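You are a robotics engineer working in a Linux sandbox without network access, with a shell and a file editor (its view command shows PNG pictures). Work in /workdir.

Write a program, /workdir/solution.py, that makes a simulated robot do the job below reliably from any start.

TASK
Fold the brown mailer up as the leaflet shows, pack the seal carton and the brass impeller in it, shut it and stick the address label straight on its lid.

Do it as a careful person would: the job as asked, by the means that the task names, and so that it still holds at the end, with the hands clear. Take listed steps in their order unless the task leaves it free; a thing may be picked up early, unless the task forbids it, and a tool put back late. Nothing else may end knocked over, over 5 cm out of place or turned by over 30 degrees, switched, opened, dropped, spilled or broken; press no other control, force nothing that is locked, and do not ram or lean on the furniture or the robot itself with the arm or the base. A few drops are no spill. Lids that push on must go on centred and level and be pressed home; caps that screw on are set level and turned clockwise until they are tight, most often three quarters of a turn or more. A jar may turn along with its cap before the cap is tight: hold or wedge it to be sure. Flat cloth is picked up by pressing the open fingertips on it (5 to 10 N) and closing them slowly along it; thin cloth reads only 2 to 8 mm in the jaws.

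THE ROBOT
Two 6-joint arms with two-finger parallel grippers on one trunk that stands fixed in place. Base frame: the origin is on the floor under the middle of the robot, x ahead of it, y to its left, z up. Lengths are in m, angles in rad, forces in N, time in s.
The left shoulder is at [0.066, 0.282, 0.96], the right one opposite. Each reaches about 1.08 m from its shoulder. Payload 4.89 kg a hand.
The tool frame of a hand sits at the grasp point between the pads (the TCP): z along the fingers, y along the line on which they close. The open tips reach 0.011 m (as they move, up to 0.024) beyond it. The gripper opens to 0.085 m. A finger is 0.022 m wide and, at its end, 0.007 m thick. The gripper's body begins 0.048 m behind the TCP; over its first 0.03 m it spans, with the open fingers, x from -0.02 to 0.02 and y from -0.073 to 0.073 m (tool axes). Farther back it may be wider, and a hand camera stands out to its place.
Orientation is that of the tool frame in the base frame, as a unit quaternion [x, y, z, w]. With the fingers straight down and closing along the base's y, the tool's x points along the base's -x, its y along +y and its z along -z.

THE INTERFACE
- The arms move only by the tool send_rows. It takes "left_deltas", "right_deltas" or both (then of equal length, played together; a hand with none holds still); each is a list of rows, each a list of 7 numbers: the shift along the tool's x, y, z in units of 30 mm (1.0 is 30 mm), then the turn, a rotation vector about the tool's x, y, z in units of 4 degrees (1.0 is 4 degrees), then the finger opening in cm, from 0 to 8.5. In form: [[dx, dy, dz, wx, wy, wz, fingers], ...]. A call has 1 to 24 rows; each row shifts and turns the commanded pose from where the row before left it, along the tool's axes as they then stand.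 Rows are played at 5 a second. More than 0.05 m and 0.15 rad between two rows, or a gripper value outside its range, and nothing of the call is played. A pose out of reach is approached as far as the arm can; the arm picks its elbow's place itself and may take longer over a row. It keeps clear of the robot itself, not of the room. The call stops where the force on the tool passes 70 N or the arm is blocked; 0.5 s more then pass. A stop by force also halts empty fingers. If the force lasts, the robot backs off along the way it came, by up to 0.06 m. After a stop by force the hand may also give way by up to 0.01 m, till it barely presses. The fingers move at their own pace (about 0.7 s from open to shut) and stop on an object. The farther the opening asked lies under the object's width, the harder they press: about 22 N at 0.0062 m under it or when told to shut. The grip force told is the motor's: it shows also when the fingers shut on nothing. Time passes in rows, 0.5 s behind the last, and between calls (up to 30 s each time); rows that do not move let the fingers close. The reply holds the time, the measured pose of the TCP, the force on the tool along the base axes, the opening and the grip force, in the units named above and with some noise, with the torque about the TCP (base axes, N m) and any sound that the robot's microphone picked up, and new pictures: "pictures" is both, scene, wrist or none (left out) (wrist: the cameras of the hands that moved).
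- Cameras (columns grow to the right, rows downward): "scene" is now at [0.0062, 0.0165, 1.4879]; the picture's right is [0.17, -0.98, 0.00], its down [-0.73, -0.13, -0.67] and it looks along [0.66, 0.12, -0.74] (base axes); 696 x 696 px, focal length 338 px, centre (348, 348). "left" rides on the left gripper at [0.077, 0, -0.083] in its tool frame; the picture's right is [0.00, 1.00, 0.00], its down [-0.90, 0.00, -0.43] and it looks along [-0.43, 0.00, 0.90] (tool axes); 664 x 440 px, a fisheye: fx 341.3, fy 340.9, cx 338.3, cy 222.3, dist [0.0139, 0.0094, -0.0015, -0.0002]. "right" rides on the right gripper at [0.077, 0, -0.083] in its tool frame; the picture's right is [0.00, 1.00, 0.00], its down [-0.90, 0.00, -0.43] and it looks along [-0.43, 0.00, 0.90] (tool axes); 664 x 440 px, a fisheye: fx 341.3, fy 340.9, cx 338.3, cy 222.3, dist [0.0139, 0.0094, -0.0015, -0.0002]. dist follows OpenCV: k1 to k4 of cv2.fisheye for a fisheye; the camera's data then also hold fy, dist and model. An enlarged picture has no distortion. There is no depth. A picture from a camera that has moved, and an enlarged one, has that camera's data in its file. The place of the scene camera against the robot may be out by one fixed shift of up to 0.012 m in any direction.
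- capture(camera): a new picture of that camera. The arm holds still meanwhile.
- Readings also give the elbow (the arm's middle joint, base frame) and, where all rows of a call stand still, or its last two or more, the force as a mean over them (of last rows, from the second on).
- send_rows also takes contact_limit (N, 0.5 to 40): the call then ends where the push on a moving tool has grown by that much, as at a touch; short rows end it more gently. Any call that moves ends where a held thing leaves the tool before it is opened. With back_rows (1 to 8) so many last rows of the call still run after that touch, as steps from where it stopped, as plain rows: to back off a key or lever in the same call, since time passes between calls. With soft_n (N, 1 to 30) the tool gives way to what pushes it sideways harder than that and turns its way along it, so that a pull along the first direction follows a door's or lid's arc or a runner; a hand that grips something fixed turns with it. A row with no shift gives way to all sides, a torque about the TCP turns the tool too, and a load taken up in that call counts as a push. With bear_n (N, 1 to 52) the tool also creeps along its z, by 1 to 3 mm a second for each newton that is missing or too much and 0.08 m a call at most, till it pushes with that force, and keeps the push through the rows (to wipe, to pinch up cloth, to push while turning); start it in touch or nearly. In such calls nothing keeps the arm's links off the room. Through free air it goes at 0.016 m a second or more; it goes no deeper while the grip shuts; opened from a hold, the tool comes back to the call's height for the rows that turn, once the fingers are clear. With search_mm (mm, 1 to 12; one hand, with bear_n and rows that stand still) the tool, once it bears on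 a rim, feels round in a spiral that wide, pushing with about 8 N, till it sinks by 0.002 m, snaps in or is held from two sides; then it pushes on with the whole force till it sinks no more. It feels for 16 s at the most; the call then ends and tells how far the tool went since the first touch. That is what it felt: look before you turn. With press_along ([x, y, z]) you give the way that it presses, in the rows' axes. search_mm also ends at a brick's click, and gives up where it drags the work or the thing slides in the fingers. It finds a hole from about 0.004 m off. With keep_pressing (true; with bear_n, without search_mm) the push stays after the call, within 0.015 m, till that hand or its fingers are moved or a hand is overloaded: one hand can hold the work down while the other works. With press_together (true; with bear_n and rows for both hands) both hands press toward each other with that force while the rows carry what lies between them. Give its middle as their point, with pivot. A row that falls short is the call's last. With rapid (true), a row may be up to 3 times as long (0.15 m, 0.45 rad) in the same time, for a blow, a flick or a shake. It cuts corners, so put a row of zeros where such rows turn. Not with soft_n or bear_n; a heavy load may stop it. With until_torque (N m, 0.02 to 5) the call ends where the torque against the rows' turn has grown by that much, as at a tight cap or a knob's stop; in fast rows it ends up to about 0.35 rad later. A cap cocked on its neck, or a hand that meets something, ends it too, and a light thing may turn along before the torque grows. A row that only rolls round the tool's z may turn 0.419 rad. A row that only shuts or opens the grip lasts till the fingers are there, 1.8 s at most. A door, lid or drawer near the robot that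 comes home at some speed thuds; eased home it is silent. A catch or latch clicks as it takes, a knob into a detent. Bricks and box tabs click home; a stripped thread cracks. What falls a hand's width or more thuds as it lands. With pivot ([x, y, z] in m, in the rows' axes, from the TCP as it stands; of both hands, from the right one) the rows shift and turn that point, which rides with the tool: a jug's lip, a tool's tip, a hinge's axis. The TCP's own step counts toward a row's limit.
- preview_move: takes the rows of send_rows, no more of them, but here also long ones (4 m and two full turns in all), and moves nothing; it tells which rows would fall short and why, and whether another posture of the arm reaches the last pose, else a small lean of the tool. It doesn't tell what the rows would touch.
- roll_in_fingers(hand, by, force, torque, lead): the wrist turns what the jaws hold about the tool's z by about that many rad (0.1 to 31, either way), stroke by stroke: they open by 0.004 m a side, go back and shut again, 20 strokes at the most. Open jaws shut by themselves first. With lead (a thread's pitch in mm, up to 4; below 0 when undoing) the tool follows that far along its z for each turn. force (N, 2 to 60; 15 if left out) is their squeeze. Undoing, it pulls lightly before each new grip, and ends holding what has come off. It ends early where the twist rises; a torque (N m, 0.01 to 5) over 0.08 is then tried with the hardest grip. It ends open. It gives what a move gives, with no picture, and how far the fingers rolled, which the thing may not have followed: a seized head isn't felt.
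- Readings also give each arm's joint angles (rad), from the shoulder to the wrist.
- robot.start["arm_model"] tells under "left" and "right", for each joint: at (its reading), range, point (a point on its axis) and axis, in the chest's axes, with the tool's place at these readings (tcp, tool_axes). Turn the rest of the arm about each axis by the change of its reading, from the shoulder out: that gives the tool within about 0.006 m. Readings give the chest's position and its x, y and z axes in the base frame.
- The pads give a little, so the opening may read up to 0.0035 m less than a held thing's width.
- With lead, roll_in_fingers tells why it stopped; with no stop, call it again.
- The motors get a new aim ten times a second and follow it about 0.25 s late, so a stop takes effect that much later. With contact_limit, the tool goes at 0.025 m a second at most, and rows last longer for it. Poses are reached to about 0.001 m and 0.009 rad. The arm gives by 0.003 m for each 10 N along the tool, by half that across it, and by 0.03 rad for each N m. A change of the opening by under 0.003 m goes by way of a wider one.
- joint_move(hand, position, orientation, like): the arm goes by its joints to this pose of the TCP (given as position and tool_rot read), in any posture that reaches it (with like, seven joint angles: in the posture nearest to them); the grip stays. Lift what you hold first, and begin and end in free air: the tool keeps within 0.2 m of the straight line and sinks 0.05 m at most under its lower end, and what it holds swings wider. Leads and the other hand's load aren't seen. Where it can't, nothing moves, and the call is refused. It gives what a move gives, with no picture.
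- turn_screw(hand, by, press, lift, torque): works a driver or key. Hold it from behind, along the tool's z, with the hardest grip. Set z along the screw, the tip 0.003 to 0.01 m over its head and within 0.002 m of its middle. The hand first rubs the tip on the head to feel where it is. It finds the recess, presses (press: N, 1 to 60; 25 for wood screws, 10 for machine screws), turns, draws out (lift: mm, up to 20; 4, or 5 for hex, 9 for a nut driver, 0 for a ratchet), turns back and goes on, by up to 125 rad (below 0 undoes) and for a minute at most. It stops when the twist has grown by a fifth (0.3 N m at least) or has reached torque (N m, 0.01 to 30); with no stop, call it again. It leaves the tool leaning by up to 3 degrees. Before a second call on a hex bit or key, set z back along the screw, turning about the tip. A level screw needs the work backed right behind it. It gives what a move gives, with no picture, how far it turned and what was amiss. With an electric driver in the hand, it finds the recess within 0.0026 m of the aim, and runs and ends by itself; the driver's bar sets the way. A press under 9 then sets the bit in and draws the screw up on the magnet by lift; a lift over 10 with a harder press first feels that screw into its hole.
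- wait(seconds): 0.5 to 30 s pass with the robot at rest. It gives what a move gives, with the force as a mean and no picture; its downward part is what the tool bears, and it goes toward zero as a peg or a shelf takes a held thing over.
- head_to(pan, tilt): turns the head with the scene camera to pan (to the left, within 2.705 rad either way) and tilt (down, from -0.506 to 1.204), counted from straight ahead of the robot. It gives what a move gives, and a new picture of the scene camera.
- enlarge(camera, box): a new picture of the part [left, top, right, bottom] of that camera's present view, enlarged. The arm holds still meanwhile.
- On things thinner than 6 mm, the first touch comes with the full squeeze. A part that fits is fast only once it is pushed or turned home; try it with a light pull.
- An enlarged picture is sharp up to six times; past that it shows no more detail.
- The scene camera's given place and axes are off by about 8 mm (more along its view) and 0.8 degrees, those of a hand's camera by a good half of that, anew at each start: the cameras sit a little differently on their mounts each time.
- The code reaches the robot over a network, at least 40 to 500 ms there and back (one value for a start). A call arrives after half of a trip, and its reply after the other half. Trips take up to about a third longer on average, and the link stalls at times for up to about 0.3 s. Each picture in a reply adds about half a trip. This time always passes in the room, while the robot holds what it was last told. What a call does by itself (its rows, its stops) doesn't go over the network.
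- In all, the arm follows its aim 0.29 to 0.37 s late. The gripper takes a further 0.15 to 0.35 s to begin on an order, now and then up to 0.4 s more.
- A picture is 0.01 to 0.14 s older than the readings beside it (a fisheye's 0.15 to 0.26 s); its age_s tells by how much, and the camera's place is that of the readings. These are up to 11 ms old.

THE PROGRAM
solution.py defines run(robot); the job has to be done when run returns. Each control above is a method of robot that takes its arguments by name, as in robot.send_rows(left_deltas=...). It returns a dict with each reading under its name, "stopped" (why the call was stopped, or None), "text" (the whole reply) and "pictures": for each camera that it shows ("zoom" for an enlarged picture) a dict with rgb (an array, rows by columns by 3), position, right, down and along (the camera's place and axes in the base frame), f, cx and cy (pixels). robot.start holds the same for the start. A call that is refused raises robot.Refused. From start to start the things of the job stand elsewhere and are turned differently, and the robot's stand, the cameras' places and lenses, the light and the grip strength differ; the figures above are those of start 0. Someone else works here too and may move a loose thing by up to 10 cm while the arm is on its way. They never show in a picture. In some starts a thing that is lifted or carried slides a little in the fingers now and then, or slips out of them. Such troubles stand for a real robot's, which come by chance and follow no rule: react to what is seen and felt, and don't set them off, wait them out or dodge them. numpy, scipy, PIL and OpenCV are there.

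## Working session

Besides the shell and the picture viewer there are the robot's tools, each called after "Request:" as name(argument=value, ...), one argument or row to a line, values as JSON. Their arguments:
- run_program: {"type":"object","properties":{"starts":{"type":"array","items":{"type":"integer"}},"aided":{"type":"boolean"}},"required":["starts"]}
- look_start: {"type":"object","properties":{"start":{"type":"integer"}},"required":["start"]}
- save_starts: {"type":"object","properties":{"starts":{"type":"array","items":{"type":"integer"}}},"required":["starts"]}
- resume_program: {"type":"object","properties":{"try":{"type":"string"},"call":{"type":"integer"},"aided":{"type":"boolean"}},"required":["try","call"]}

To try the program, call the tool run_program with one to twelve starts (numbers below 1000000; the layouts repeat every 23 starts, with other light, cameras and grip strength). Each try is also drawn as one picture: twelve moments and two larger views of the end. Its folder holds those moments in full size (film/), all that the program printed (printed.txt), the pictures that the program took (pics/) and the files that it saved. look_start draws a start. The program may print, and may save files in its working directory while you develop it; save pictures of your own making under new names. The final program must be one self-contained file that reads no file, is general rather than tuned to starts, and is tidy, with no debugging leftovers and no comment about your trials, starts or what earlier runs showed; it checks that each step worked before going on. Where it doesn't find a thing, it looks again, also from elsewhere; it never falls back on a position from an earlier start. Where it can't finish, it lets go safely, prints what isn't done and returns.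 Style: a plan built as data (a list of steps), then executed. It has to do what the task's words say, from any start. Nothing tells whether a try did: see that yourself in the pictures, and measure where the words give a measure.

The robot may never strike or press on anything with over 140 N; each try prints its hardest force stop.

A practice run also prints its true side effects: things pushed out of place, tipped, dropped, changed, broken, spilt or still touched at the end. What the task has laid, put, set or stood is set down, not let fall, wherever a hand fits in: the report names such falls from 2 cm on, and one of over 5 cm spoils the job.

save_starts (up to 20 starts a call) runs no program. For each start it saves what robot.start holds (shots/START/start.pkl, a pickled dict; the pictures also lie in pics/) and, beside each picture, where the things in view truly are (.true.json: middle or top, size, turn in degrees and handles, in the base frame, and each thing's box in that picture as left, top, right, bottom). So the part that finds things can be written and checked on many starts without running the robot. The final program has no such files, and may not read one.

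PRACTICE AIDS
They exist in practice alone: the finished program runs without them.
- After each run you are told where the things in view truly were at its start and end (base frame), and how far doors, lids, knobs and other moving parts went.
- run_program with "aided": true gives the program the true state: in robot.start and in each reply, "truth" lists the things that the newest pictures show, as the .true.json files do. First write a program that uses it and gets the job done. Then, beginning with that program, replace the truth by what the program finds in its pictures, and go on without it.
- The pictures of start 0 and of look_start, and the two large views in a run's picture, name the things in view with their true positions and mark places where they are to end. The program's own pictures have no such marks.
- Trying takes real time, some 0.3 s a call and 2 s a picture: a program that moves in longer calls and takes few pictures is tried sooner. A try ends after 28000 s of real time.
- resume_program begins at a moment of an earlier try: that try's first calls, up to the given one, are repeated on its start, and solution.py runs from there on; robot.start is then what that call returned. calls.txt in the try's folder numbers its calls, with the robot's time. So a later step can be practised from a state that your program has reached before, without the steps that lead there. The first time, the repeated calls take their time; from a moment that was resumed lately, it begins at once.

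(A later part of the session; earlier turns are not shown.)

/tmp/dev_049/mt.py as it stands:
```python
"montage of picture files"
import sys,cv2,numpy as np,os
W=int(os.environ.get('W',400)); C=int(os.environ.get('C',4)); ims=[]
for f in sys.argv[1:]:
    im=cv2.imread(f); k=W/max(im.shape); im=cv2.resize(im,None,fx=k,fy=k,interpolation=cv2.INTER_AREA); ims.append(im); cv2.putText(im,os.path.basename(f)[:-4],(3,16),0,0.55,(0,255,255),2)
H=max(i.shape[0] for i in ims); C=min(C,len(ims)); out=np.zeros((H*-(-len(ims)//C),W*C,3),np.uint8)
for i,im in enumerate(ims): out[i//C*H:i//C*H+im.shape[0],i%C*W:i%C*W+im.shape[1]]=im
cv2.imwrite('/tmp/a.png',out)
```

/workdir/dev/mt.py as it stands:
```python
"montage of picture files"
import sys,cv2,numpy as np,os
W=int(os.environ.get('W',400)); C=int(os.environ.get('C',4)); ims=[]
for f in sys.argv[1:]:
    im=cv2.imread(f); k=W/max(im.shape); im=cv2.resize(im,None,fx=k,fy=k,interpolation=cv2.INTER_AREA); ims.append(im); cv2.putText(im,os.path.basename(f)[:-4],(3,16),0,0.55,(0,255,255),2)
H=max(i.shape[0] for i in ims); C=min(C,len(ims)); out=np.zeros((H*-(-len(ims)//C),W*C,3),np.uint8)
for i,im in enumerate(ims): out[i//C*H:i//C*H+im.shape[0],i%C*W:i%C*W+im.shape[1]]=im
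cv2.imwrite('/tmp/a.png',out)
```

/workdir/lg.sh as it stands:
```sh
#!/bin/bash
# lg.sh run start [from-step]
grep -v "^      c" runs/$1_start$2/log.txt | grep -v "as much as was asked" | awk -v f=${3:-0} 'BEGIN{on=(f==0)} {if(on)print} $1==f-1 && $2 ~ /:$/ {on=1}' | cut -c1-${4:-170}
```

Request:
run_program(
  starts=[7,8,10,14,16,17,18,19],
  aided=true,
)

```text
start 7: the program ran to its end; ended at 604 s after 258 calls; force stops 0; side effects: none; picture: runs/051_start7/film.png
truly, at the start (base frame, m): brown mailer middle [0.718, 0.066, 0.741], turned -94.0 degrees; seal carton middle [0.766, -0.3, 0.749], turned 39.0 degrees; brown mailer inside top [0.722, 0.066, 0.743], turned -94.0 degrees; brass impeller middle [0.911, -0.233, 0.749], turned 105.0 degrees; address label middle [0.809, 0.376, 0.815], turned -110.0 degrees; brown mailer left front ear middle [0.639, 0.187, 0.741], turned to -0.0 degrees (shut 90.0, open 0.0); brown mailer front wall middle [0.63, 0.072, 0.741], turned to 0.0 degrees (shut 90.0, open 0.0); scrap tray middle [0.73, -0.52, 0.755], turned -90.0 degrees; brown mailer right inner wall middle [0.704, -0.128, 0.741], turned to 0.0 degrees (shut 90.0, open 0.0); brown mailer left outer wall middle [0.726, 0.191, 0.741], turned to -0.0 degrees (shut 90.0, open 0.0); brown mailer left wall top middle [0.728, 0.226, 0.741], turned to 0.0 degrees (shut 90.0, open 0.0); brown mailer left inner wall middle [0.731, 0.26, 0.741], turned to 0.0 degrees (shut 90.0, open 0.0); brown mailer right wall top middle [0.707, -0.093, 0.741], turned to 0.0 degrees (shut 90.0, open 0.0); brown mailer right outer wall middle [0.709, -0.059, 0.741], turned to -0.0 degrees (shut 90.0, open 0.0); brown mailer right front ear middle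 [0.623, -0.043, 0.741], turned to -0.0 degrees (shut 90.0, open 0.0); brown mailer right back ear middle [0.796, -0.054, 0.741], turned to 0.0 degrees (shut 90.0, open 0.0)
truly, at the end (base frame, m): brown mailer middle [0.685, -0.016, 0.741], turned -91.0 degrees; address label middle [0.688, -0.036, 0.804], turned -91.0 degrees; brown mailer right wall top middle [0.683, -0.107, 0.805], turned to 87.1 degrees (shut 90.0, open 0.0); brown mailer left wall top middle [0.687, 0.074, 0.804], turned to 91.5 degrees (shut 90.0, open 0.0); brown mailer left outer wall middle [0.687, 0.077, 0.773], turned to 89.6 degrees (shut 90.0, open 0.0); brown mailer right outer wall middle [0.683, -0.11, 0.773], turned to 89.6 degrees (shut 90.0, open 0.0); brown mailer right inner wall middle [0.683, -0.103, 0.774], turned to 92.2 degrees (shut 90.0, open 0.0); brown mailer left inner wall middle [0.687, 0.07, 0.773], turned to 87.8 degrees (shut 90.0, open 0.0); brown mailer left lid wing middle [0.689, 0.065, 0.779], turned to 92.0 degrees (shut 90.0, open 0.0); brown mailer right lid wing middle [0.686, -0.097, 0.779], turned to 92.7 degrees (shut 90.0, open 0.0); label feeder middle [0.842, 0.364, 0.777], turned -110.0 degrees; scrap tray middle [0.73, -0.52, 0.755], turned -90.0 degrees; brown mailer lid middle [0.687, -0.016, 0.802], turned to 92.5 degrees (shut 90.0, open 0.0); brown mailer front wall middle [0.628, -0.015, 0.773], turned to 89.0 degrees (shut 90.0, open 0.0); brown mailer tuck flap middle [0.632, -0.015, 0.772], turned to 87.0 degrees (shut 90.0, open 0.0); brown mailer back wall middle [0.742, -0.018, 0.773], turned to 89.9 degrees (shut 90.0, open 0.0)
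truly, parts that move: brown mailer left front ear turns from 90 (shut) to 0 (open) degrees: -0 at the start, -0 to 157.1 on the way, 89.5 at the end; brown mailer front wall turns from 90 (shut) to 0 (open) degrees: 0 at the start, -1.3 to 132.8 on the way, 89 at the end; brown mailer right inner wall turns from 90 (shut) to 0 (open) degrees: 0 at the start, 0 to 123.2 on the way, 92.2 at the end; brown mailer left outer wall turns from 90 (shut) to 0 (open) degrees: -0 at the start, -0 to 90.4 on the way, 89.6 at the end; brown mailer left wall top turns from 90 (shut) to 0 (open) degrees: 0 at the start, 0 to 92.2 on the way, 91.5 at the end; brown mailer left inner wall turns from 90 (shut) to 0 (open) degrees: 0 at the start, 0 to 109.1 on the way, 87.8 at the end; brown mailer right wall top turns from 90 (shut) to 0 (open) degrees: 0 at the start, 0 to 88.3 on the way, 87.1 at the end; brown mailer right outer wall turns from 90 (shut) to 0 (open) degrees: -0 at the start, -0 to 90.4 on the way, 89.6 at the end
The mailer is folded, packed, shut and labelled.
repeats

start 8: the program ran to its end; ended at 527 s after 259 calls; force stops 0; side effects: none; picture: runs/051_start8/film.png
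truly, at the start (base frame, m): brown mailer middle [0.759, -0.02, 0.741], turned -110.0 degrees; seal carton middle [0.713, -0.35, 0.749], turned -28.0 degrees; brown mailer inside top [0.763, -0.021, 0.743], turned -110.0 degrees; brass impeller middle [0.877, -0.265, 0.749], turned -136.0 degrees; address label middle [0.798, 0.383, 0.815], turned -103.0 degrees; brown mailer left front ear middle [0.716, 0.118, 0.741], turned to -0.0 degrees (shut 90.0, open 0.0); scrap tray middle [0.73, -0.52, 0.755], turned -90.0 degrees; brown mailer front wall middle [0.676, 0.01, 0.741], turned to 0.0 degrees (shut 90.0, open 0.0); brown mailer right inner wall middle [0.693, -0.202, 0.741], turned to 0.0 degrees (shut 90.0, open 0.0); brown mailer right wall top middle [0.705, -0.17, 0.741], turned to 0.0 degrees (shut 90.0, open 0.0); brown mailer left outer wall middle [0.801, 0.098, 0.741], turned to -0.0 degrees (shut 90.0, open 0.0); brown mailer left wall top middle [0.813, 0.131, 0.741], turned to 0.0 degrees (shut 90.0, open 0.0); brown mailer left inner wall middle [0.825, 0.163, 0.741], turned to 0.0 degrees (shut 90.0, open 0.0); brown mailer right outer wall middle [0.716, -0.137, 0.741], turned to -0.0 degrees (shut 90.0, open 0.0); brown mailer right front ear middle [0.638, -0.098, 0.741], turned to -0.0 degrees (shut 90.0, open 0.0); brown mailer right back ear middle [0.801, -0.157, 0.741], turned to 0.0 degrees (shut 90.0, open 0.0)
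truly, at the end (base frame, m): brown mailer middle [0.689, -0.019, 0.741], turned -91.0 degrees; address label middle [0.692, -0.039, 0.804], turned -91.0 degrees; brown mailer left wall top middle [0.69, 0.071, 0.804], turned to 91.9 degrees (shut 90.0, open 0.0); brown mailer right wall top middle [0.688, -0.109, 0.805], turned to 86.9 degrees (shut 90.0, open 0.0); brown mailer left outer wall middle [0.69, 0.074, 0.773], turned to 89.6 degrees (shut 90.0, open 0.0); brown mailer right outer wall middle [0.688, -0.113, 0.773], turned to 89.6 degrees (shut 90.0, open 0.0); brown mailer left inner wall middle [0.69, 0.067, 0.773], turned to 87.4 degrees (shut 90.0, open 0.0); brown mailer right inner wall middle [0.688, -0.106, 0.774], turned to 92.5 degrees (shut 90.0, open 0.0); brown mailer left lid wing middle [0.692, 0.062, 0.779], turned to 93.0 degrees (shut 90.0, open 0.0); brown mailer right lid wing middle [0.689, -0.1, 0.779], turned to 93.2 degrees (shut 90.0, open 0.0); label feeder middle [0.832, 0.375, 0.777], turned -104.0 degrees; scrap tray middle [0.73, -0.52, 0.755], turned -90.0 degrees; brown mailer lid middle [0.69, -0.019, 0.802], turned to 91.9 degrees (shut 90.0, open 0.0); brown mailer front wall middle [0.632, -0.018, 0.773], turned to 89.0 degrees (shut 90.0, open 0.0); brown mailer tuck flap middle [0.635, -0.018, 0.772], turned to 87.6 degrees (shut 90.0, open 0.0); brown mailer back wall middle [0.745, -0.02, 0.773], turned to 90.5 degrees (shut 90.0, open 0.0)
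truly, parts that move: brown mailer left front ear turns from 90 (shut) to 0 (open) degrees: -0 at the start, -0.4 to 159 on the way, 89.5 at the end; brown mailer front wall turns from 90 (shut) to 0 (open) degrees: 0 at the start, -0.9 to 134.4 on the way, 89 at the end; brown mailer right inner wall turns from 90 (shut) to 0 (open) degrees: 0 at the start, 0 to 122.9 on the way, 92.5 at the end; brown mailer right wall top turns from 90 (shut) to 0 (open) degrees: 0 at the start, 0 to 88.2 on the way, 86.9 at the end; brown mailer left outer wall turns from 90 (shut) to 0 (open) degrees: -0 at the start, -0 to 90.4 on the way, 89.6 at the end; brown mailer left wall top turns from 90 (shut) to 0 (open) degrees: 0 at the start, 0 to 92.8 on the way, 91.9 at the end; brown mailer left inner wall turns from 90 (shut) to 0 (open) degrees: 0 at the start, 0 to 99.9 on the way, 87.4 at the end; brown mailer right outer wall turns from 90 (shut) to 0 (open) degrees: -0 at the start, -0 to 90.4 on the way, 89.6 at the end
The mailer is folded, packed, shut and labelled.
repeats

start 10: the program ran to its end; ended at 558 s after 276 calls; force stops 0; side effects: none; picture: runs/051_start10/film.png
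truly, at the start (base frame, m): brown mailer middle [0.782, 0.18, 0.741], turned -55.0 degrees; seal carton middle [0.758, -0.165, 0.749], turned 72.0 degrees; brown mailer inside top [0.785, 0.182, 0.743], turned -55.0 degrees; brass impeller middle [0.938, -0.155, 0.749], turned -57.0 degrees; address label middle [0.748, 0.493, 0.815], turned -100.0 degrees; brown mailer left inner wall middle [0.671, 0.339, 0.741], turned to 0.0 degrees (shut 90.0, open 0.0); brown mailer left wall top middle [0.691, 0.311, 0.741], turned to 0.0 degrees (shut 90.0, open 0.0); label feeder middle [0.783, 0.487, 0.777], turned -100.0 degrees; brown mailer left outer wall middle [0.71, 0.282, 0.741], turned to -0.0 degrees (shut 90.0, open 0.0); brown mailer left front ear middle [0.645, 0.225, 0.741], turned to -0.0 degrees (shut 90.0, open 0.0); brown mailer left back ear middle [0.787, 0.324, 0.741], turned to 0.0 degrees (shut 90.0, open 0.0); brown mailer left lid wing middle [0.865, 0.366, 0.741], turned to 0.0 degrees (shut 90.0, open 0.0); brown mailer front wall middle [0.71, 0.13, 0.741], turned to 0.0 degrees (shut 90.0, open 0.0); brown mailer back wall middle [0.854, 0.23, 0.741], turned to -0.0 degrees (shut 90.0, open 0.0); brown mailer lid middle [0.925, 0.279, 0.741], turned to -0.0 degrees (shut 90.0, open 0.0); scrap tray middle [0.78, -0.42, 0.755], turned -90.0 degrees
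truly, at the end (base frame, m): brown mailer middle [0.741, 0.085, 0.741], turned -90.0 degrees; address label middle [0.747, 0.067, 0.804], turned -90.0 degrees; label feeder middle [0.783, 0.487, 0.777], turned -100.0 degrees; brown mailer right wall top middle [0.741, -0.006, 0.805], turned to 86.0 degrees (shut 90.0, open 0.0); brown mailer left wall top middle [0.741, 0.175, 0.804], turned to 91.3 degrees (shut 90.0, open 0.0); brown mailer right outer wall middle [0.741, -0.009, 0.773], turned to 89.6 degrees (shut 90.0, open 0.0); brown mailer left outer wall middle [0.741, 0.178, 0.773], turned to 89.6 degrees (shut 90.0, open 0.0); brown mailer right inner wall middle [0.741, -0.002, 0.774], turned to 93.3 degrees (shut 90.0, open 0.0); brown mailer right lid wing middle [0.742, 0.003, 0.779], turned to 92.1 degrees (shut 90.0, open 0.0); brown mailer left inner wall middle [0.741, 0.171, 0.773], turned to 88.1 degrees (shut 90.0, open 0.0); brown mailer left lid wing middle [0.742, 0.165, 0.779], turned to 93.1 degrees (shut 90.0, open 0.0); scrap tray middle [0.78, -0.42, 0.755], turned -90.0 degrees; brown mailer lid middle [0.742, 0.085, 0.802], turned to 91.4 degrees (shut 90.0, open 0.0); brown mailer front wall middle [0.684, 0.085, 0.773], turned to 89.0 degrees (shut 90.0, open 0.0); brown mailer tuck flap middle [0.687, 0.085, 0.772], turned to 88.2 degrees (shut 90.0, open 0.0); brown mailer back wall middle [0.797, 0.085, 0.773], turned to 91.0 degrees (shut 90.0, open 0.0)
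truly, parts that move: brown mailer left inner wall turns from 90 (shut) to 0 (open) degrees: 0 at the start, 0 to 105.2 on the way, 88.1 at the end; brown mailer left wall top turns from 90 (shut) to 0 (open) degrees: 0 at the start, 0 to 92 on the way, 91.3 at the end; brown mailer left outer wall turns from 90 (shut) to 0 (open) degrees: -0 at the start, -0 to 90.4 on the way, 89.6 at the end; brown mailer left front ear turns from 90 (shut) to 0 (open) degrees: -0 at the start, -0 to 155.8 on the way, 89.5 at the end; brown mailer left back ear turns from 90 (shut) to 0 (open) degrees: 0 at the start, -18.4 to 147 on the way, 89.5 at the end; brown mailer left lid wing turns from 90 (shut) to 0 (open) degrees: 0 at the start, -0.3 to 172 on the way, 93.1 at the end; brown mailer front wall turns from 90 (shut) to 0 (open) degrees: 0 at the start, -1.2 to 133.3 on the way, 89 at the end; brown mailer back wall turns from 90 (shut) to 0 (open) degrees: -0 at the start, -0.8 to 143 on the way, 91 at the end
The mailer is folded, packed, shut and labelled.
repeats 3:slide_blank

start 14: the program ran to its end; ended at 522 s after 264 calls; force stops 0; side effects: none; picture: runs/051_start14/film.png
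truly, at the start (base frame, m): brown mailer middle [0.763, 0.099, 0.741], turned -108.0 degrees; seal carton middle [0.73, -0.261, 0.749], turned 135.0 degrees; brown mailer inside top [0.766, 0.098, 0.743], turned -108.0 degrees; brass impeller middle [0.88, -0.184, 0.749], turned -67.0 degrees; address label middle [0.773, 0.44, 0.815], turned -66.0 degrees; label feeder middle [0.805, 0.454, 0.777], turned -66.0 degrees; brown mailer right inner wall middle [0.704, -0.086, 0.741], turned to 0.0 degrees (shut 90.0, open 0.0); brown mailer left front ear middle [0.715, 0.235, 0.741], turned to -0.0 degrees (shut 90.0, open 0.0); brown mailer left inner wall middle [0.821, 0.284, 0.741], turned to 0.0 degrees (shut 90.0, open 0.0); brown mailer right wall top middle [0.714, -0.053, 0.741], turned to 0.0 degrees (shut 90.0, open 0.0); brown mailer left wall top middle [0.811, 0.251, 0.741], turned to 0.0 degrees (shut 90.0, open 0.0); brown mailer left outer wall middle [0.8, 0.218, 0.741], turned to -0.0 degrees (shut 90.0, open 0.0); brown mailer right outer wall middle [0.725, -0.02, 0.741], turned to -0.0 degrees (shut 90.0, open 0.0); brown mailer right front ear middle [0.645, 0.016, 0.741], turned to -0.0 degrees (shut 90.0, open 0.0); brown mailer right back ear middle [0.81, -0.037, 0.741], turned to 0.0 degrees (shut 90.0, open 0.0); scrap tray middle [0.78, -0.47, 0.755], turned -90.0 degrees
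truly, at the end (base frame, m): brown mailer middle [0.739, 0.066, 0.741], turned -90.0 degrees; address label middle [0.742, 0.048, 0.804], turned -90.0 degrees; label feeder middle [0.805, 0.454, 0.777], turned -66.0 degrees; brown mailer right wall top middle [0.739, -0.024, 0.805], turned to 88.2 degrees (shut 90.0, open 0.0); brown mailer left wall top middle [0.739, 0.157, 0.804], turned to 91.4 degrees (shut 90.0, open 0.0); brown mailer right outer wall middle [0.739, -0.027, 0.773], turned to 89.6 degrees (shut 90.0, open 0.0); brown mailer left outer wall middle [0.739, 0.16, 0.773], turned to 89.6 degrees (shut 90.0, open 0.0); brown mailer right inner wall middle [0.739, -0.02, 0.774], turned to 91.2 degrees (shut 90.0, open 0.0); brown mailer right lid wing middle [0.74, -0.015, 0.779], turned to 91.7 degrees (shut 90.0, open 0.0); brown mailer left inner wall middle [0.739, 0.153, 0.773], turned to 87.9 degrees (shut 90.0, open 0.0); brown mailer left lid wing middle [0.74, 0.147, 0.779], turned to 92.6 degrees (shut 90.0, open 0.0); brown mailer lid middle [0.739, 0.066, 0.802], turned to 91.4 degrees (shut 90.0, open 0.0); scrap tray middle [0.78, -0.47, 0.755], turned -90.0 degrees; brown mailer front wall middle [0.682, 0.066, 0.773], turned to 89.0 degrees (shut 90.0, open 0.0); brown mailer tuck flap middle [0.685, 0.066, 0.772], turned to 88.2 degrees (shut 90.0, open 0.0); brown mailer back wall middle [0.795, 0.066, 0.773], turned to 91.0 degrees (shut 90.0, open 0.0)
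truly, parts that move: brown mailer right inner wall turns from 90 (shut) to 0 (open) degrees: 0 at the start, 0 to 121.6 on the way, 91.2 at the end; brown mailer left front ear turns from 90 (shut) to 0 (open) degrees: -0 at the start, -0.8 to 158.3 on the way, 89.5 at the end; brown mailer left inner wall turns from 90 (shut) to 0 (open) degrees: 0 at the start, 0 to 110.2 on the way, 87.9 at the end; brown mailer right wall top turns from 90 (shut) to 0 (open) degrees: 0 at the start, 0 to 90.2 on the way, 88.2 at the end; brown mailer left wall top turns from 90 (shut) to 0 (open) degrees: 0 at the start, 0 to 92.9 on the way, 91.4 at the end; brown mailer left outer wall turns from 90 (shut) to 0 (open) degrees: -0 at the start, -0 to 90.4 on the way, 89.6 at the end; brown mailer right outer wall turns from 90 (shut) to 0 (open) degrees: -0 at the start, -0 to 90.4 on the way, 89.6 at the end; brown mailer right front ear turns from 90 (shut) to 0 (open) degrees: -0 at the start, -0.8 to 157.4 on the way, 89.5 at the end
The mailer is folded, packed, shut and labelled.
repeats

start 16: the program ran to its end; ended at 539 s after 264 calls; force stops 0; side effects: none; picture: runs/051_start16/film.png
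truly, at the start (base frame, m): brown mailer middle [0.796, 0.183, 0.741], turned -87.0 degrees; seal carton middle [0.688, -0.203, 0.749], turned 128.0 degrees; brown mailer inside top [0.8, 0.183, 0.743], turned -87.0 degrees; brass impeller middle [0.876, -0.124, 0.749], turned 170.0 degrees; address label middle [0.878, 0.456, 0.815], turned -121.0 degrees; brown mailer left front ear middle [0.704, 0.294, 0.741], turned to -0.0 degrees (shut 90.0, open 0.0); brown mailer front wall middle [0.708, 0.179, 0.741], turned to 0.0 degrees (shut 90.0, open 0.0); brown mailer left wall top middle [0.788, 0.343, 0.741], turned to 0.0 degrees (shut 90.0, open 0.0); brown mailer left outer wall middle [0.79, 0.308, 0.741], turned to -0.0 degrees (shut 90.0, open 0.0); brown mailer left inner wall middle [0.787, 0.377, 0.741], turned to 0.0 degrees (shut 90.0, open 0.0); brown mailer right inner wall middle [0.804, -0.011, 0.741], turned to 0.0 degrees (shut 90.0, open 0.0); scrap tray middle [0.73, -0.42, 0.755], turned -90.0 degrees; brown mailer right front ear middle [0.714, 0.064, 0.741], turned to -0.0 degrees (shut 90.0, open 0.0); brown mailer right wall top middle [0.803, 0.023, 0.741], turned to 0.0 degrees (shut 90.0, open 0.0); brown mailer right outer wall middle [0.801, 0.058, 0.741], turned to -0.0 degrees (shut 90.0, open 0.0); brown mailer left back ear middle [0.877, 0.302, 0.741], turned to 0.0 degrees (shut 90.0, open 0.0)
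truly, at the end (base frame, m): brown mailer middle [0.687, 0.096, 0.741], turned -87.0 degrees; address label middle [0.694, 0.08, 0.805], turned -87.0 degrees; brown mailer left wall top middle [0.682, 0.186, 0.804], turned to 91.6 degrees (shut 90.0, open 0.0); brown mailer right wall top middle [0.692, 0.006, 0.805], turned to 87.4 degrees (shut 90.0, open 0.0); brown mailer left outer wall middle [0.682, 0.189, 0.773], turned to 89.6 degrees (shut 90.0, open 0.0); brown mailer right outer wall middle [0.692, 0.003, 0.773], turned to 89.6 degrees (shut 90.0, open 0.0); brown mailer left inner wall middle [0.683, 0.182, 0.773], turned to 87.7 degrees (shut 90.0, open 0.0); brown mailer left lid wing middle [0.685, 0.176, 0.779], turned to 95.1 degrees (shut 90.0, open 0.0); brown mailer right inner wall middle [0.692, 0.01, 0.774], turned to 91.9 degrees (shut 90.0, open 0.0); brown mailer right lid wing middle [0.694, 0.016, 0.779], turned to 94.4 degrees (shut 90.0, open 0.0); scrap tray middle [0.73, -0.42, 0.755], turned -90.0 degrees; brown mailer lid middle [0.689, 0.096, 0.802], turned to 92.5 degrees (shut 90.0, open 0.0); brown mailer front wall middle [0.63, 0.093, 0.773], turned to 89.0 degrees (shut 90.0, open 0.0); brown mailer tuck flap middle [0.634, 0.093, 0.772], turned to 86.9 degrees (shut 90.0, open 0.0); label feeder middle [0.908, 0.437, 0.777], turned -121.0 degrees; brown mailer back wall middle [0.744, 0.099, 0.773], turned to 89.9 degrees (shut 90.0, open 0.0)
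truly, parts that move: brown mailer left front ear turns from 90 (shut) to 0 (open) degrees: -0 at the start, -0 to 156.5 on the way, 89.5 at the end; brown mailer front wall turns from 90 (shut) to 0 (open) degrees: 0 at the start, -1.2 to 133.6 on the way, 89 at the end; brown mailer left wall top turns from 90 (shut) to 0 (open) degrees: 0 at the start, 0 to 92.6 on the way, 91.6 at the end; brown mailer left outer wall turns from 90 (shut) to 0 (open) degrees: -0 at the start, -0 to 90.4 on the way, 89.6 at the end; brown mailer left inner wall turns from 90 (shut) to 0 (open) degrees: 0 at the start, 0 to 109 on the way, 87.7 at the end; brown mailer right inner wall turns from 90 (shut) to 0 (open) degrees: 0 at the start, 0 to 123.3 on the way, 91.9 at the end; brown mailer right front ear turns from 90 (shut) to 0 (open) degrees: -0 at the start, -0 to 155.3 on the way, 89.5 at the end; brown mailer right wall top turns from 90 (shut) to 0 (open) degrees: 0 at the start, 0 to 88.7 on the way, 87.4 at the end
The mailer is folded, packed, shut and labelled.
repeats 3:slide_blank

start 17: the program ran to its end; ended at 576 s after 274 calls; force stops 0; side effects: none; picture: runs/051_start17/film.png
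truly, at the start (base frame, m): brown mailer middle [0.731, 0.057, 0.741], turned -77.0 degrees; seal carton middle [0.959, -0.168, 0.749], turned -59.0 degrees; brown mailer inside top [0.735, 0.057, 0.743], turned -77.0 degrees; brass impeller middle [0.749, -0.253, 0.749], turned -168.0 degrees; address label middle [0.854, 0.361, 0.815], turned -57.0 degrees; brown mailer left front ear middle [0.621, 0.15, 0.741], turned to -0.0 degrees (shut 90.0, open 0.0); brown mailer right front ear middle [0.671, -0.075, 0.741], turned to -0.0 degrees (shut 90.0, open 0.0); brown mailer left inner wall middle [0.688, 0.246, 0.741], turned to 0.0 degrees (shut 90.0, open 0.0); brown mailer left wall top middle [0.696, 0.213, 0.741], turned to 0.0 degrees (shut 90.0, open 0.0); brown mailer left outer wall middle [0.703, 0.179, 0.741], turned to -0.0 degrees (shut 90.0, open 0.0); brown mailer front wall middle [0.645, 0.037, 0.741], turned to 0.0 degrees (shut 90.0, open 0.0); brown mailer right wall top middle [0.766, -0.099, 0.741], turned to 0.0 degrees (shut 90.0, open 0.0); brown mailer right inner wall middle [0.773, -0.133, 0.741], turned to 0.0 degrees (shut 90.0, open 0.0); brown mailer right outer wall middle [0.758, -0.065, 0.741], turned to -0.0 degrees (shut 90.0, open 0.0); brown mailer left back ear middle [0.79, 0.188, 0.741], turned to 0.0 degrees (shut 90.0, open 0.0); brown mailer back wall middle [0.817, 0.076, 0.741], turned to -0.0 degrees (shut 90.0, open 0.0)
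truly, at the end (base frame, m): brown mailer middle [0.688, 0.032, 0.741], turned -90.0 degrees; address label middle [0.691, 0.014, 0.804], turned -90.0 degrees; brown mailer left wall top middle [0.688, 0.123, 0.804], turned to 93.0 degrees (shut 90.0, open 0.0); brown mailer right wall top middle [0.688, -0.058, 0.805], turned to 89.4 degrees (shut 90.0, open 0.0); brown mailer left outer wall middle [0.688, 0.126, 0.773], turned to 89.6 degrees (shut 90.0, open 0.0); brown mailer right outer wall middle [0.688, -0.061, 0.773], turned to 89.6 degrees (shut 90.0, open 0.0); brown mailer left inner wall middle [0.688, 0.119, 0.773], turned to 86.4 degrees (shut 90.0, open 0.0); brown mailer right inner wall middle [0.688, -0.054, 0.774], turned to 89.9 degrees (shut 90.0, open 0.0); brown mailer left lid wing middle [0.691, 0.113, 0.779], turned to 93.5 degrees (shut 90.0, open 0.0); brown mailer right lid wing middle [0.691, -0.048, 0.779], turned to 93.7 degrees (shut 90.0, open 0.0); label feeder middle [0.884, 0.38, 0.777], turned -57.0 degrees; brown mailer lid middle [0.691, 0.032, 0.802], turned to 93.2 degrees (shut 90.0, open 0.0); brown mailer front wall middle [0.631, 0.032, 0.773], turned to 89.0 degrees (shut 90.0, open 0.0); brown mailer tuck flap middle [0.635, 0.032, 0.772], turned to 86.2 degrees (shut 90.0, open 0.0); scrap tray middle [0.73, -0.52, 0.755], turned -90.0 degrees; brown mailer back wall middle [0.745, 0.032, 0.773], turned to 89.2 degrees (shut 90.0, open 0.0)
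truly, parts that move: brown mailer left front ear turns from 90 (shut) to 0 (open) degrees: -0 at the start, -0 to 156.8 on the way, 89.5 at the end; brown mailer right front ear turns from 90 (shut) to 0 (open) degrees: -0 at the start, -0 to 151.5 on the way, 89.5 at the end; brown mailer left inner wall turns from 90 (shut) to 0 (open) degrees: 0 at the start, 0 to 109.3 on the way, 86.4 at the end; brown mailer left wall top turns from 90 (shut) to 0 (open) degrees: 0 at the start, 0 to 93.5 on the way, 93 at the end; brown mailer left outer wall turns from 90 (shut) to 0 (open) degrees: -0 at the start, -0 to 90.4 on the way, 89.6 at the end; brown mailer front wall turns from 90 (shut) to 0 (open) degrees: 0 at the start, -1.1 to 133.5 on the way, 89 at the end; brown mailer right wall top turns from 90 (shut) to 0 (open) degrees: 0 at the start, 0 to 90.7 on the way, 89.4 at the end; brown mailer right inner wall turns from 90 (shut) to 0 (open) degrees: 0 at the start, 0 to 113.9 on the way, 89.9 at the end
The mailer is folded, packed, shut and labelled.
repeats

start 18: the program ran to its end; ended at 590 s after 279 calls; force stops 0; side effects: none; picture: runs/051_start18/film.png
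truly, at the start (base frame, m): brown mailer middle [0.758, 0.025, 0.741], turned -73.0 degrees; seal carton middle [0.719, -0.257, 0.749], turned 97.0 degrees; brown mailer inside top [0.761, 0.026, 0.743], turned -73.0 degrees; brass impeller middle [0.966, -0.206, 0.749], turned 147.0 degrees; address label middle [0.962, 0.306, 0.815], turned -106.0 degrees; brown mailer left inner wall middle [0.702, 0.211, 0.741], turned to 0.0 degrees (shut 90.0, open 0.0); brown mailer left wall top middle [0.712, 0.178, 0.741], turned to 0.0 degrees (shut 90.0, open 0.0); brown mailer left outer wall middle [0.722, 0.145, 0.741], turned to -0.0 degrees (shut 90.0, open 0.0); brown mailer left front ear middle [0.642, 0.11, 0.741], turned to -0.0 degrees (shut 90.0, open 0.0); brown mailer left back ear middle [0.808, 0.16, 0.741], turned to 0.0 degrees (shut 90.0, open 0.0); brown mailer right front ear middle [0.708, -0.11, 0.741], turned to -0.0 degrees (shut 90.0, open 0.0); brown mailer right inner wall middle [0.813, -0.161, 0.741], turned to 0.0 degrees (shut 90.0, open 0.0); brown mailer right wall top middle [0.804, -0.128, 0.741], turned to 0.0 degrees (shut 90.0, open 0.0); brown mailer left lid wing middle [0.895, 0.176, 0.741], turned to 0.0 degrees (shut 90.0, open 0.0); brown mailer right outer wall middle [0.794, -0.095, 0.741], turned to -0.0 degrees (shut 90.0, open 0.0); brown mailer front wall middle [0.674, 0.0, 0.741], turned to 0.0 degrees (shut 90.0, open 0.0)
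truly, at the end (base frame, m): brown mailer middle [0.732, 0.032, 0.741], turned -87.0 degrees; address label middle [0.735, 0.012, 0.804], turned -86.0 degrees; brown mailer right wall top middle [0.736, -0.058, 0.805], turned to 87.4 degrees (shut 90.0, open 0.0); brown mailer left wall top middle [0.727, 0.122, 0.804], turned to 91.8 degrees (shut 90.0, open 0.0); brown mailer right outer wall middle [0.737, -0.062, 0.773], turned to 89.6 degrees (shut 90.0, open 0.0); brown mailer left outer wall middle [0.727, 0.125, 0.773], turned to 89.6 degrees (shut 90.0, open 0.0); brown mailer right inner wall middle [0.736, -0.055, 0.774], turned to 91.9 degrees (shut 90.0, open 0.0); brown mailer right lid wing middle [0.738, -0.049, 0.779], turned to 92.1 degrees (shut 90.0, open 0.0); brown mailer left inner wall middle [0.727, 0.118, 0.773], turned to 87.5 degrees (shut 90.0, open 0.0); brown mailer left lid wing middle [0.729, 0.112, 0.779], turned to 93.9 degrees (shut 90.0, open 0.0); brown mailer lid middle [0.733, 0.032, 0.802], turned to 92.0 degrees (shut 90.0, open 0.0); brown mailer front wall middle [0.675, 0.029, 0.773], turned to 89.0 degrees (shut 90.0, open 0.0); scrap tray middle [0.78, -0.52, 0.755], turned -90.0 degrees; brown mailer tuck flap middle [0.678, 0.029, 0.772], turned to 87.5 degrees (shut 90.0, open 0.0); brown mailer back wall middle [0.788, 0.035, 0.773], turned to 90.4 degrees (shut 90.0, open 0.0); label feeder middle [0.996, 0.296, 0.777], turned -106.0 degrees
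truly, parts that move: brown mailer left inner wall turns from 90 (shut) to 0 (open) degrees: 0 at the start, 0 to 100.2 on the way, 87.5 at the end; brown mailer left wall top turns from 90 (shut) to 0 (open) degrees: 0 at the start, 0 to 92.7 on the way, 91.8 at the end; brown mailer left outer wall turns from 90 (shut) to 0 (open) degrees: -0 at the start, -0 to 90.4 on the way, 89.6 at the end; brown mailer left front ear turns from 90 (shut) to 0 (open) degrees: -0 at the start, -0 to 160.5 on the way, 89.5 at the end; brown mailer left back ear turns from 90 (shut) to 0 (open) degrees: 0 at the start, -19.3 to 147.4 on the way, 89.5 at the end; brown mailer right front ear turns from 90 (shut) to 0 (open) degrees: -0 at the start, -0 to 161.4 on the way, 89.5 at the end; brown mailer right inner wall turns from 90 (shut) to 0 (open) degrees: 0 at the start, 0 to 122.3 on the way, 91.9 at the end; brown mailer right wall top turns from 90 (shut) to 0 (open) degrees: 0 at the start, 0 to 88.9 on the way, 87.4 at the end
The mailer is folded, packed, shut and labelled.
repeats

start 19: the program ran to its end; ended at 557 s after 264 calls; force stops 0; side effects: none; picture: runs/051_start19/film.png
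truly, at the start (base frame, m): brown mailer middle [0.742, 0.029, 0.741], turned -86.0 degrees; seal carton middle [0.746, -0.303, 0.749], turned 97.0 degrees; brown mailer inside top [0.745, 0.029, 0.743], turned -86.0 degrees; brass impeller middle [0.874, -0.303, 0.749], turned 55.0 degrees; address label middle [0.848, 0.279, 0.815], turned -60.0 degrees; brown mailer right inner wall middle [0.754, -0.165, 0.741], turned to 0.0 degrees (shut 90.0, open 0.0); brown mailer right wall top middle [0.752, -0.131, 0.741], turned to 0.0 degrees (shut 90.0, open 0.0); brown mailer right outer wall middle [0.749, -0.096, 0.741], turned to -0.0 degrees (shut 90.0, open 0.0); scrap tray middle [0.73, -0.52, 0.755], turned -90.0 degrees; brown mailer right front ear middle [0.662, -0.091, 0.741], turned to -0.0 degrees (shut 90.0, open 0.0); brown mailer right back ear middle [0.835, -0.08, 0.741], turned to 0.0 degrees (shut 90.0, open 0.0); brown mailer left front ear middle [0.648, 0.138, 0.741], turned to -0.0 degrees (shut 90.0, open 0.0); brown mailer left inner wall middle [0.729, 0.223, 0.741], turned to 0.0 degrees (shut 90.0, open 0.0); brown mailer left wall top middle [0.731, 0.188, 0.741], turned to 0.0 degrees (shut 90.0, open 0.0); brown mailer right lid wing middle [0.923, -0.065, 0.741], turned to 0.0 degrees (shut 90.0, open 0.0); brown mailer left outer wall middle [0.734, 0.154, 0.741], turned to -0.0 degrees (shut 90.0, open 0.0)
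truly, at the end (base frame, m): brown mailer middle [0.685, -0.041, 0.741], turned -88.0 degrees; address label middle [0.686, -0.06, 0.804], turned -87.0 degrees; brown mailer right wall top middle [0.689, -0.131, 0.805], turned to 84.8 degrees (shut 90.0, open 0.0); brown mailer left wall top middle [0.682, 0.049, 0.804], turned to 90.8 degrees (shut 90.0, open 0.0); brown mailer right outer wall middle [0.689, -0.135, 0.773], turned to 89.6 degrees (shut 90.0, open 0.0); brown mailer left outer wall middle [0.682, 0.052, 0.773], turned to 89.6 degrees (shut 90.0, open 0.0); brown mailer right inner wall middle [0.688, -0.127, 0.774], turned to 94.5 degrees (shut 90.0, open 0.0); brown mailer right lid wing middle [0.69, -0.122, 0.779], turned to 93.2 degrees (shut 90.0, open 0.0); brown mailer left inner wall middle [0.682, 0.045, 0.773], turned to 88.6 degrees (shut 90.0, open 0.0); brown mailer left lid wing middle [0.684, 0.04, 0.779], turned to 93.5 degrees (shut 90.0, open 0.0); scrap tray middle [0.73, -0.52, 0.755], turned -90.0 degrees; label feeder middle [0.879, 0.297, 0.777], turned -60.0 degrees; brown mailer lid middle [0.686, -0.041, 0.802], turned to 91.9 degrees (shut 90.0, open 0.0); brown mailer front wall middle [0.628, -0.043, 0.773], turned to 89.0 degrees (shut 90.0, open 0.0); brown mailer tuck flap middle [0.632, -0.043, 0.772], turned to 87.6 degrees (shut 90.0, open 0.0); brown mailer back wall middle [0.741, -0.039, 0.773], turned to 90.5 degrees (shut 90.0, open 0.0)
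truly, parts that move: brown mailer right inner wall turns from 90 (shut) to 0 (open) degrees: 0 at the start, 0 to 110.7 on the way, 94.5 at the end; brown mailer right wall top turns from 90 (shut) to 0 (open) degrees: 0 at the start, 0 to 85.4 on the way, 84.8 at the end; brown mailer right outer wall turns from 90 (shut) to 0 (open) degrees: -0 at the start, -0 to 90.4 on the way, 89.6 at the end; brown mailer right front ear turns from 90 (shut) to 0 (open) degrees: -0 at the start, -1.3 to 160.6 on the way, 89.5 at the end; brown mailer right back ear turns from 90 (shut) to 0 (open) degrees: 0 at the start, -19.2 to 150.5 on the way, 89.5 at the end; brown mailer left front ear turns from 90 (shut) to 0 (open) degrees: -0 at the start, -1.3 to 153.9 on the way, 89.5 at the end; brown mailer left inner wall turns from 90 (shut) to 0 (open) degrees: 0 at the start, -0.1 to 109.4 on the way, 88.6 at the end; brown mailer left wall top turns from 90 (shut) to 0 (open) degrees: 0 at the start, 0 to 91.7 on the way, 90.8 at the end
The mailer is folded, packed, shut and labelled.
repeats 3:slide_blank
```

```bash
cd /workdir && rm -rf /workdir/bak_051 && mkdir bak_051 && cp dev/{core,see,route,steps,hook}.py bak_051/ && ls runs/051_start17/film; W=500 C=4 python3 dev/mt.py $(for s in 7 8 10 14 16 17 18 19; do ls runs/051_start$s/pics/*zoom.png | tail -1; done)
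```

```text
00_0s.png
01_24s.png
02_51s.png
03_78s.png
04_114s.png
05_143s.png
06_191s.png
07_243s.png
08_303s.png
09_374s.png
10_488s.png
11_576s.png
```

View /tmp/a.png

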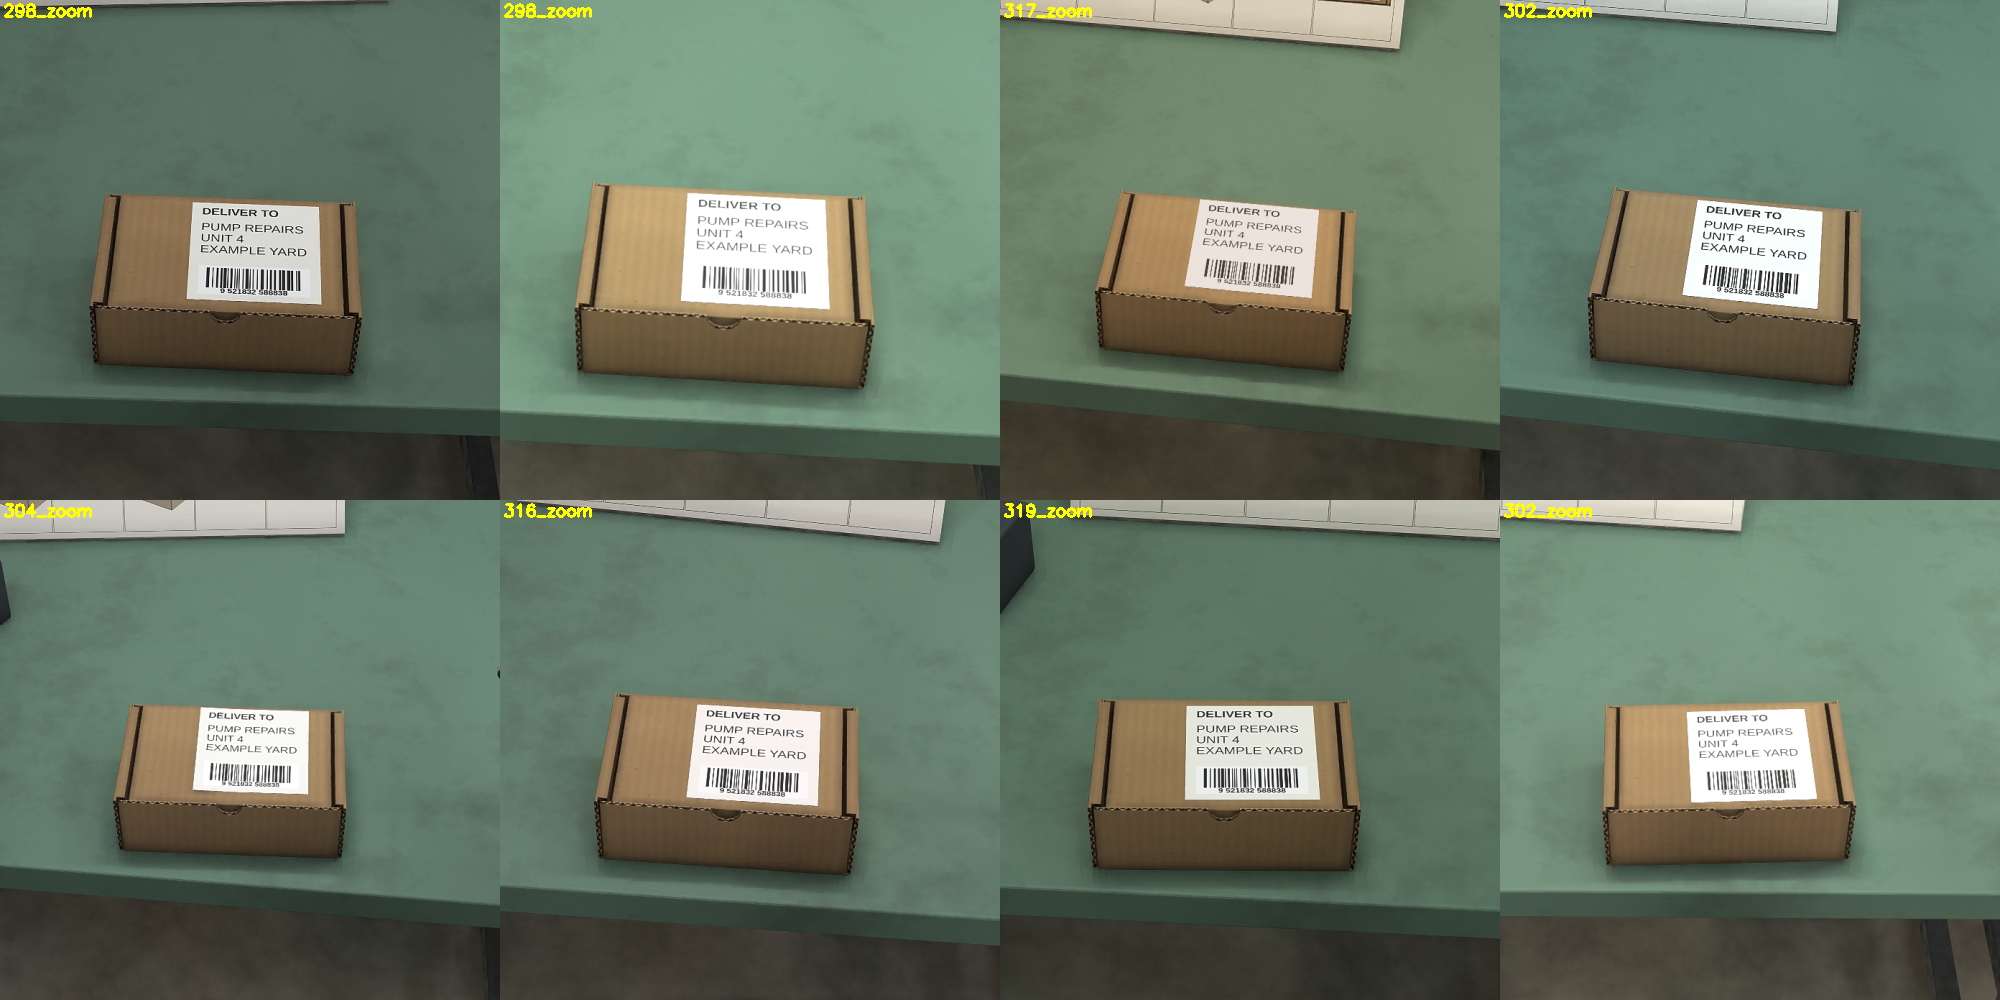

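View /workdir/runs/051_start16/film.png

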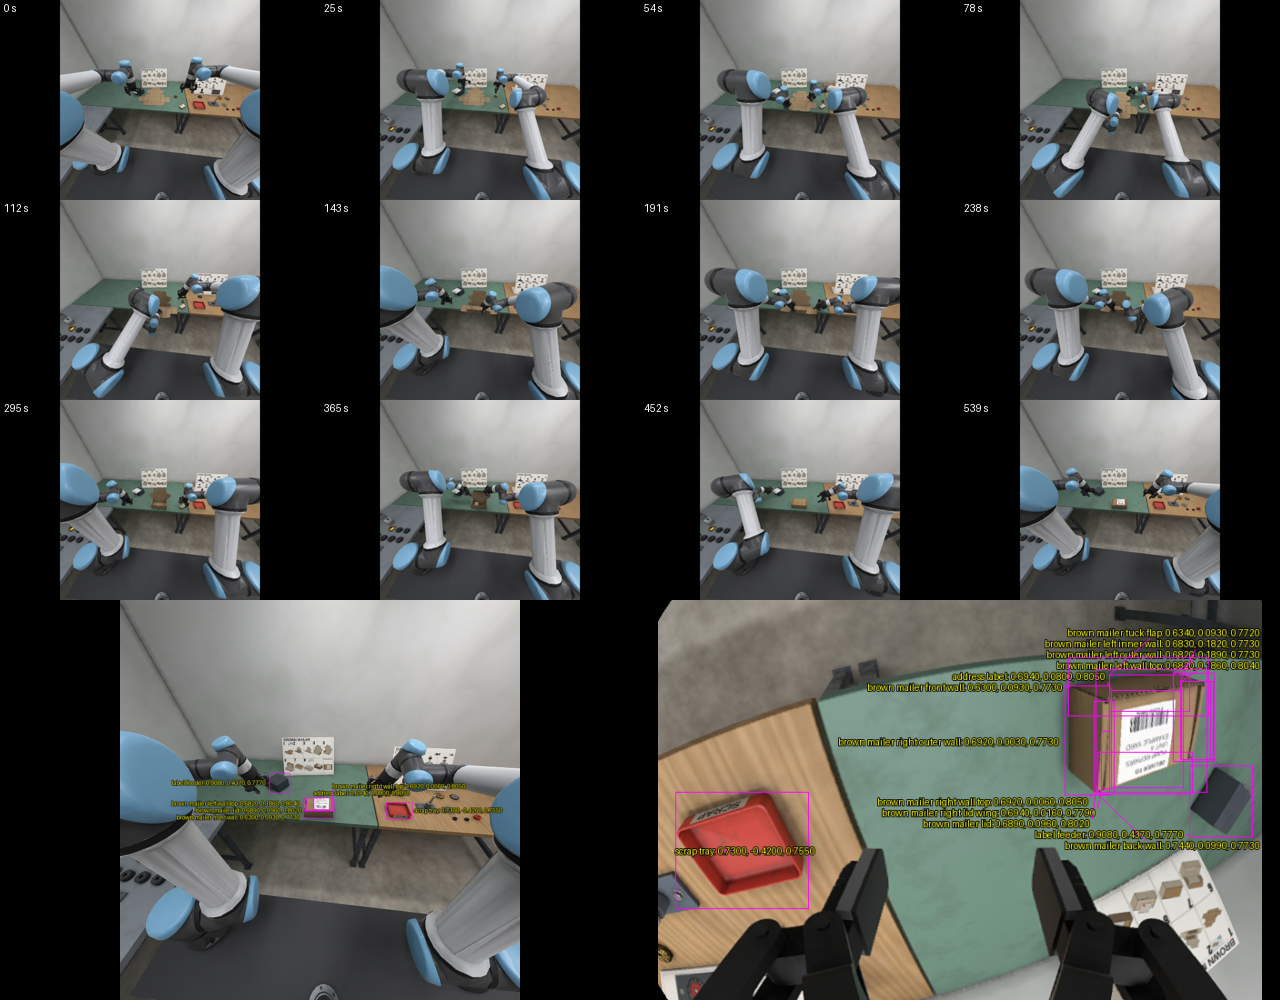

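```bash
cd /workdir && for s in 7 8 10 14 16 17 18 19; do echo == $s; grep -h "!!" runs/051_start$s/log.txt | grep -v "click\|as much as" | cut -c1-150; grep -h "held label" runs/051_start$s/log.txt | sed 's/np.float64//g'; done; ./lg.sh 051 7 15 140
```

```text
== 7
    held label q1.00 {'beside': (33.0), 'beyond': (32.2), 'askew': (-0.5), 'swing': (0.1)}
== 8
    c111 !! stopped in row 7 (left hand): the held thing left the tool; the commanded pose is now the measured one
    held label q1.00 {'beside': (33.9), 'beyond': (31.8), 'askew': (-0.1), 'swing': (-0.2)}
== 10
    c110 !! stopped in row 7 (right hand): the held thing left the tool; the commanded pose is now the measured one
    held label q0.99 {'beside': (34.2), 'beyond': (27.6), 'askew': (-0.2), 'swing': (0.2)}
== 14
    held label q1.00 {'beside': (34.3), 'beyond': (30.2), 'askew': (0.6), 'swing': (-0.0)}
== 16
    held label q1.00 {'beside': (35.7), 'beyond': (28.0), 'askew': (0.3), 'swing': (-0.4)}
== 17
    held label q1.00 {'beside': (34.7), 'beyond': (31.8), 'askew': (0.5), 'swing': (-0.3)}
== 18
    c104 !! stopped in row 7 (right hand): the held thing left the tool; the commanded pose is now the measured one
    held label q1.00 {'beside': (34.7), 'beyond': (34.3), 'askew': (-0.1), 'swing': (-0.2)}
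== 19
    c86 !! stopped in row 7 (right hand): the held thing left the tool; the commanded pose is now the measured one
    held label q1.00 {'beside': (33.3), 'beyond': (32.2), 'askew': (-0.2), 'swing': (-0.9)}
    find c124 carton True [ 765. -300.   39.] true [ 766. -300.   39.]
    fit c130 q0.92 true-est(0.7 -1.5 z1.0 yaw 0.3 tilt 0) Ba 85/85 Li -1/0
    find c138 carton True [682.5  20.7   0. ] true [682.  21.   0.]
    fit c140 q0.93 true-est(0.2 -1.7 z1.0 yaw 0.3 tilt 0) Ba 85/85 Li -1/0
15 pack: True c140 t350 Ba=85
    find c142 impeller True [ 864.2 -319.5    0. ] true [ 865. -320.  105.]
    fit c148 q0.92 true-est(0.2 -1.6 z1.0 yaw 0.3 tilt 0) Ba 85/85 Li -1/0
    find c154 impeller True [680.6 -37.4   0. ] true [681. -38.  73.]
    fit c156 q0.92 true-est(0.2 -1.6 z1.0 yaw 0.3 tilt 0) Ba 85/85 Li -1/0
16 pack: True c156 t381 Ba=85
17 take_wing: True c159 t390 Ba=85
    fit c171 q0.92 true-est(0.7 -1.5 z1.0 yaw 0.1 tilt 0) Ba 85/85 Li -2/-1 Tu 58/59
18 fold_tuck: True c171 t418 Ba=85 Tu=59
19 take_wing: True c174 t425 Ba=85 Tu=59
    fit c181 q0.93 true-est(-0.2 -1.7 z1.0 yaw 0.5 tilt 0) Ba 85/85 Li -3/-1 LW 51/54 RW 51/54
20 swing_wings: True c181 t445 Ba=85 Tu=59 LW=54 RW=54
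    fit c187 q0.85 true-est(0.5 -1.2 z1.0 yaw 0.5 tilt 0) Ba 85/85 Li -3/-2 LW 89/92 RW 90/93
21 pinch_wings: True c187 t458 Ba=85 Li=-2 Tu=59
    fit c201 q0.89 true-est(0.5 -1.7 z1.0 yaw 0.4 tilt 0) Ba 92/84 Li 91/91 Tu 90/88
    fit c202 q0.90 true-est(0.8 1.7 z1.0 yaw -1.0 tilt 0)
22 shut_lid: True c202 t491 Ba=84
    label fit q0.99 [810.  375.4 -20.6] ([0.809, 0.376, 0.815], -110.0, 0, [0.814, 0.816])
    find c204 label True [810.  375.4 -20.6] true [ 809.  376. -110.]
    label fit q1.00 [809.6 375.5 -20.6] ([0.809, 0.376, 0.815], -110.0, 0, [0.814, 0.816])
    find c206 label True [809.6 375.5 -20.6] true [ 809.  376. -110.]
    held label q1.00 {'beside': np.float64(33.0), 'beyond': np.float64(32.2), 'askew': np.float64(-0.5), 'swing': np.float64(0.1)}
23 peel_label: True c223 t532
    fit c224 q0.88 true-est(0.5 -1.6 z1.0 yaw 0.4 tilt 0) Ba 92/91 Li 90/91
24 lay_label: True c234 t560
    fit c255 q0.91 true-est(-0.1 -1.4 z1.0 yaw 0.4 tilt 0) Ba 91/90 Li 91/92 Tu 90/87
    fit c256 q0.88 true-est(0.6 2.1 z1.0 yaw -1.1 tilt 0)
    label fit q1.00 [685.5 -35.7  -1.3] ([0.688, -0.036, 0.804], -91.0, 2, [0.802, 0.806])
25 press_label: True c257 t597 Tu=87
26 clear_hands: True c258 t604 Tu=87
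```

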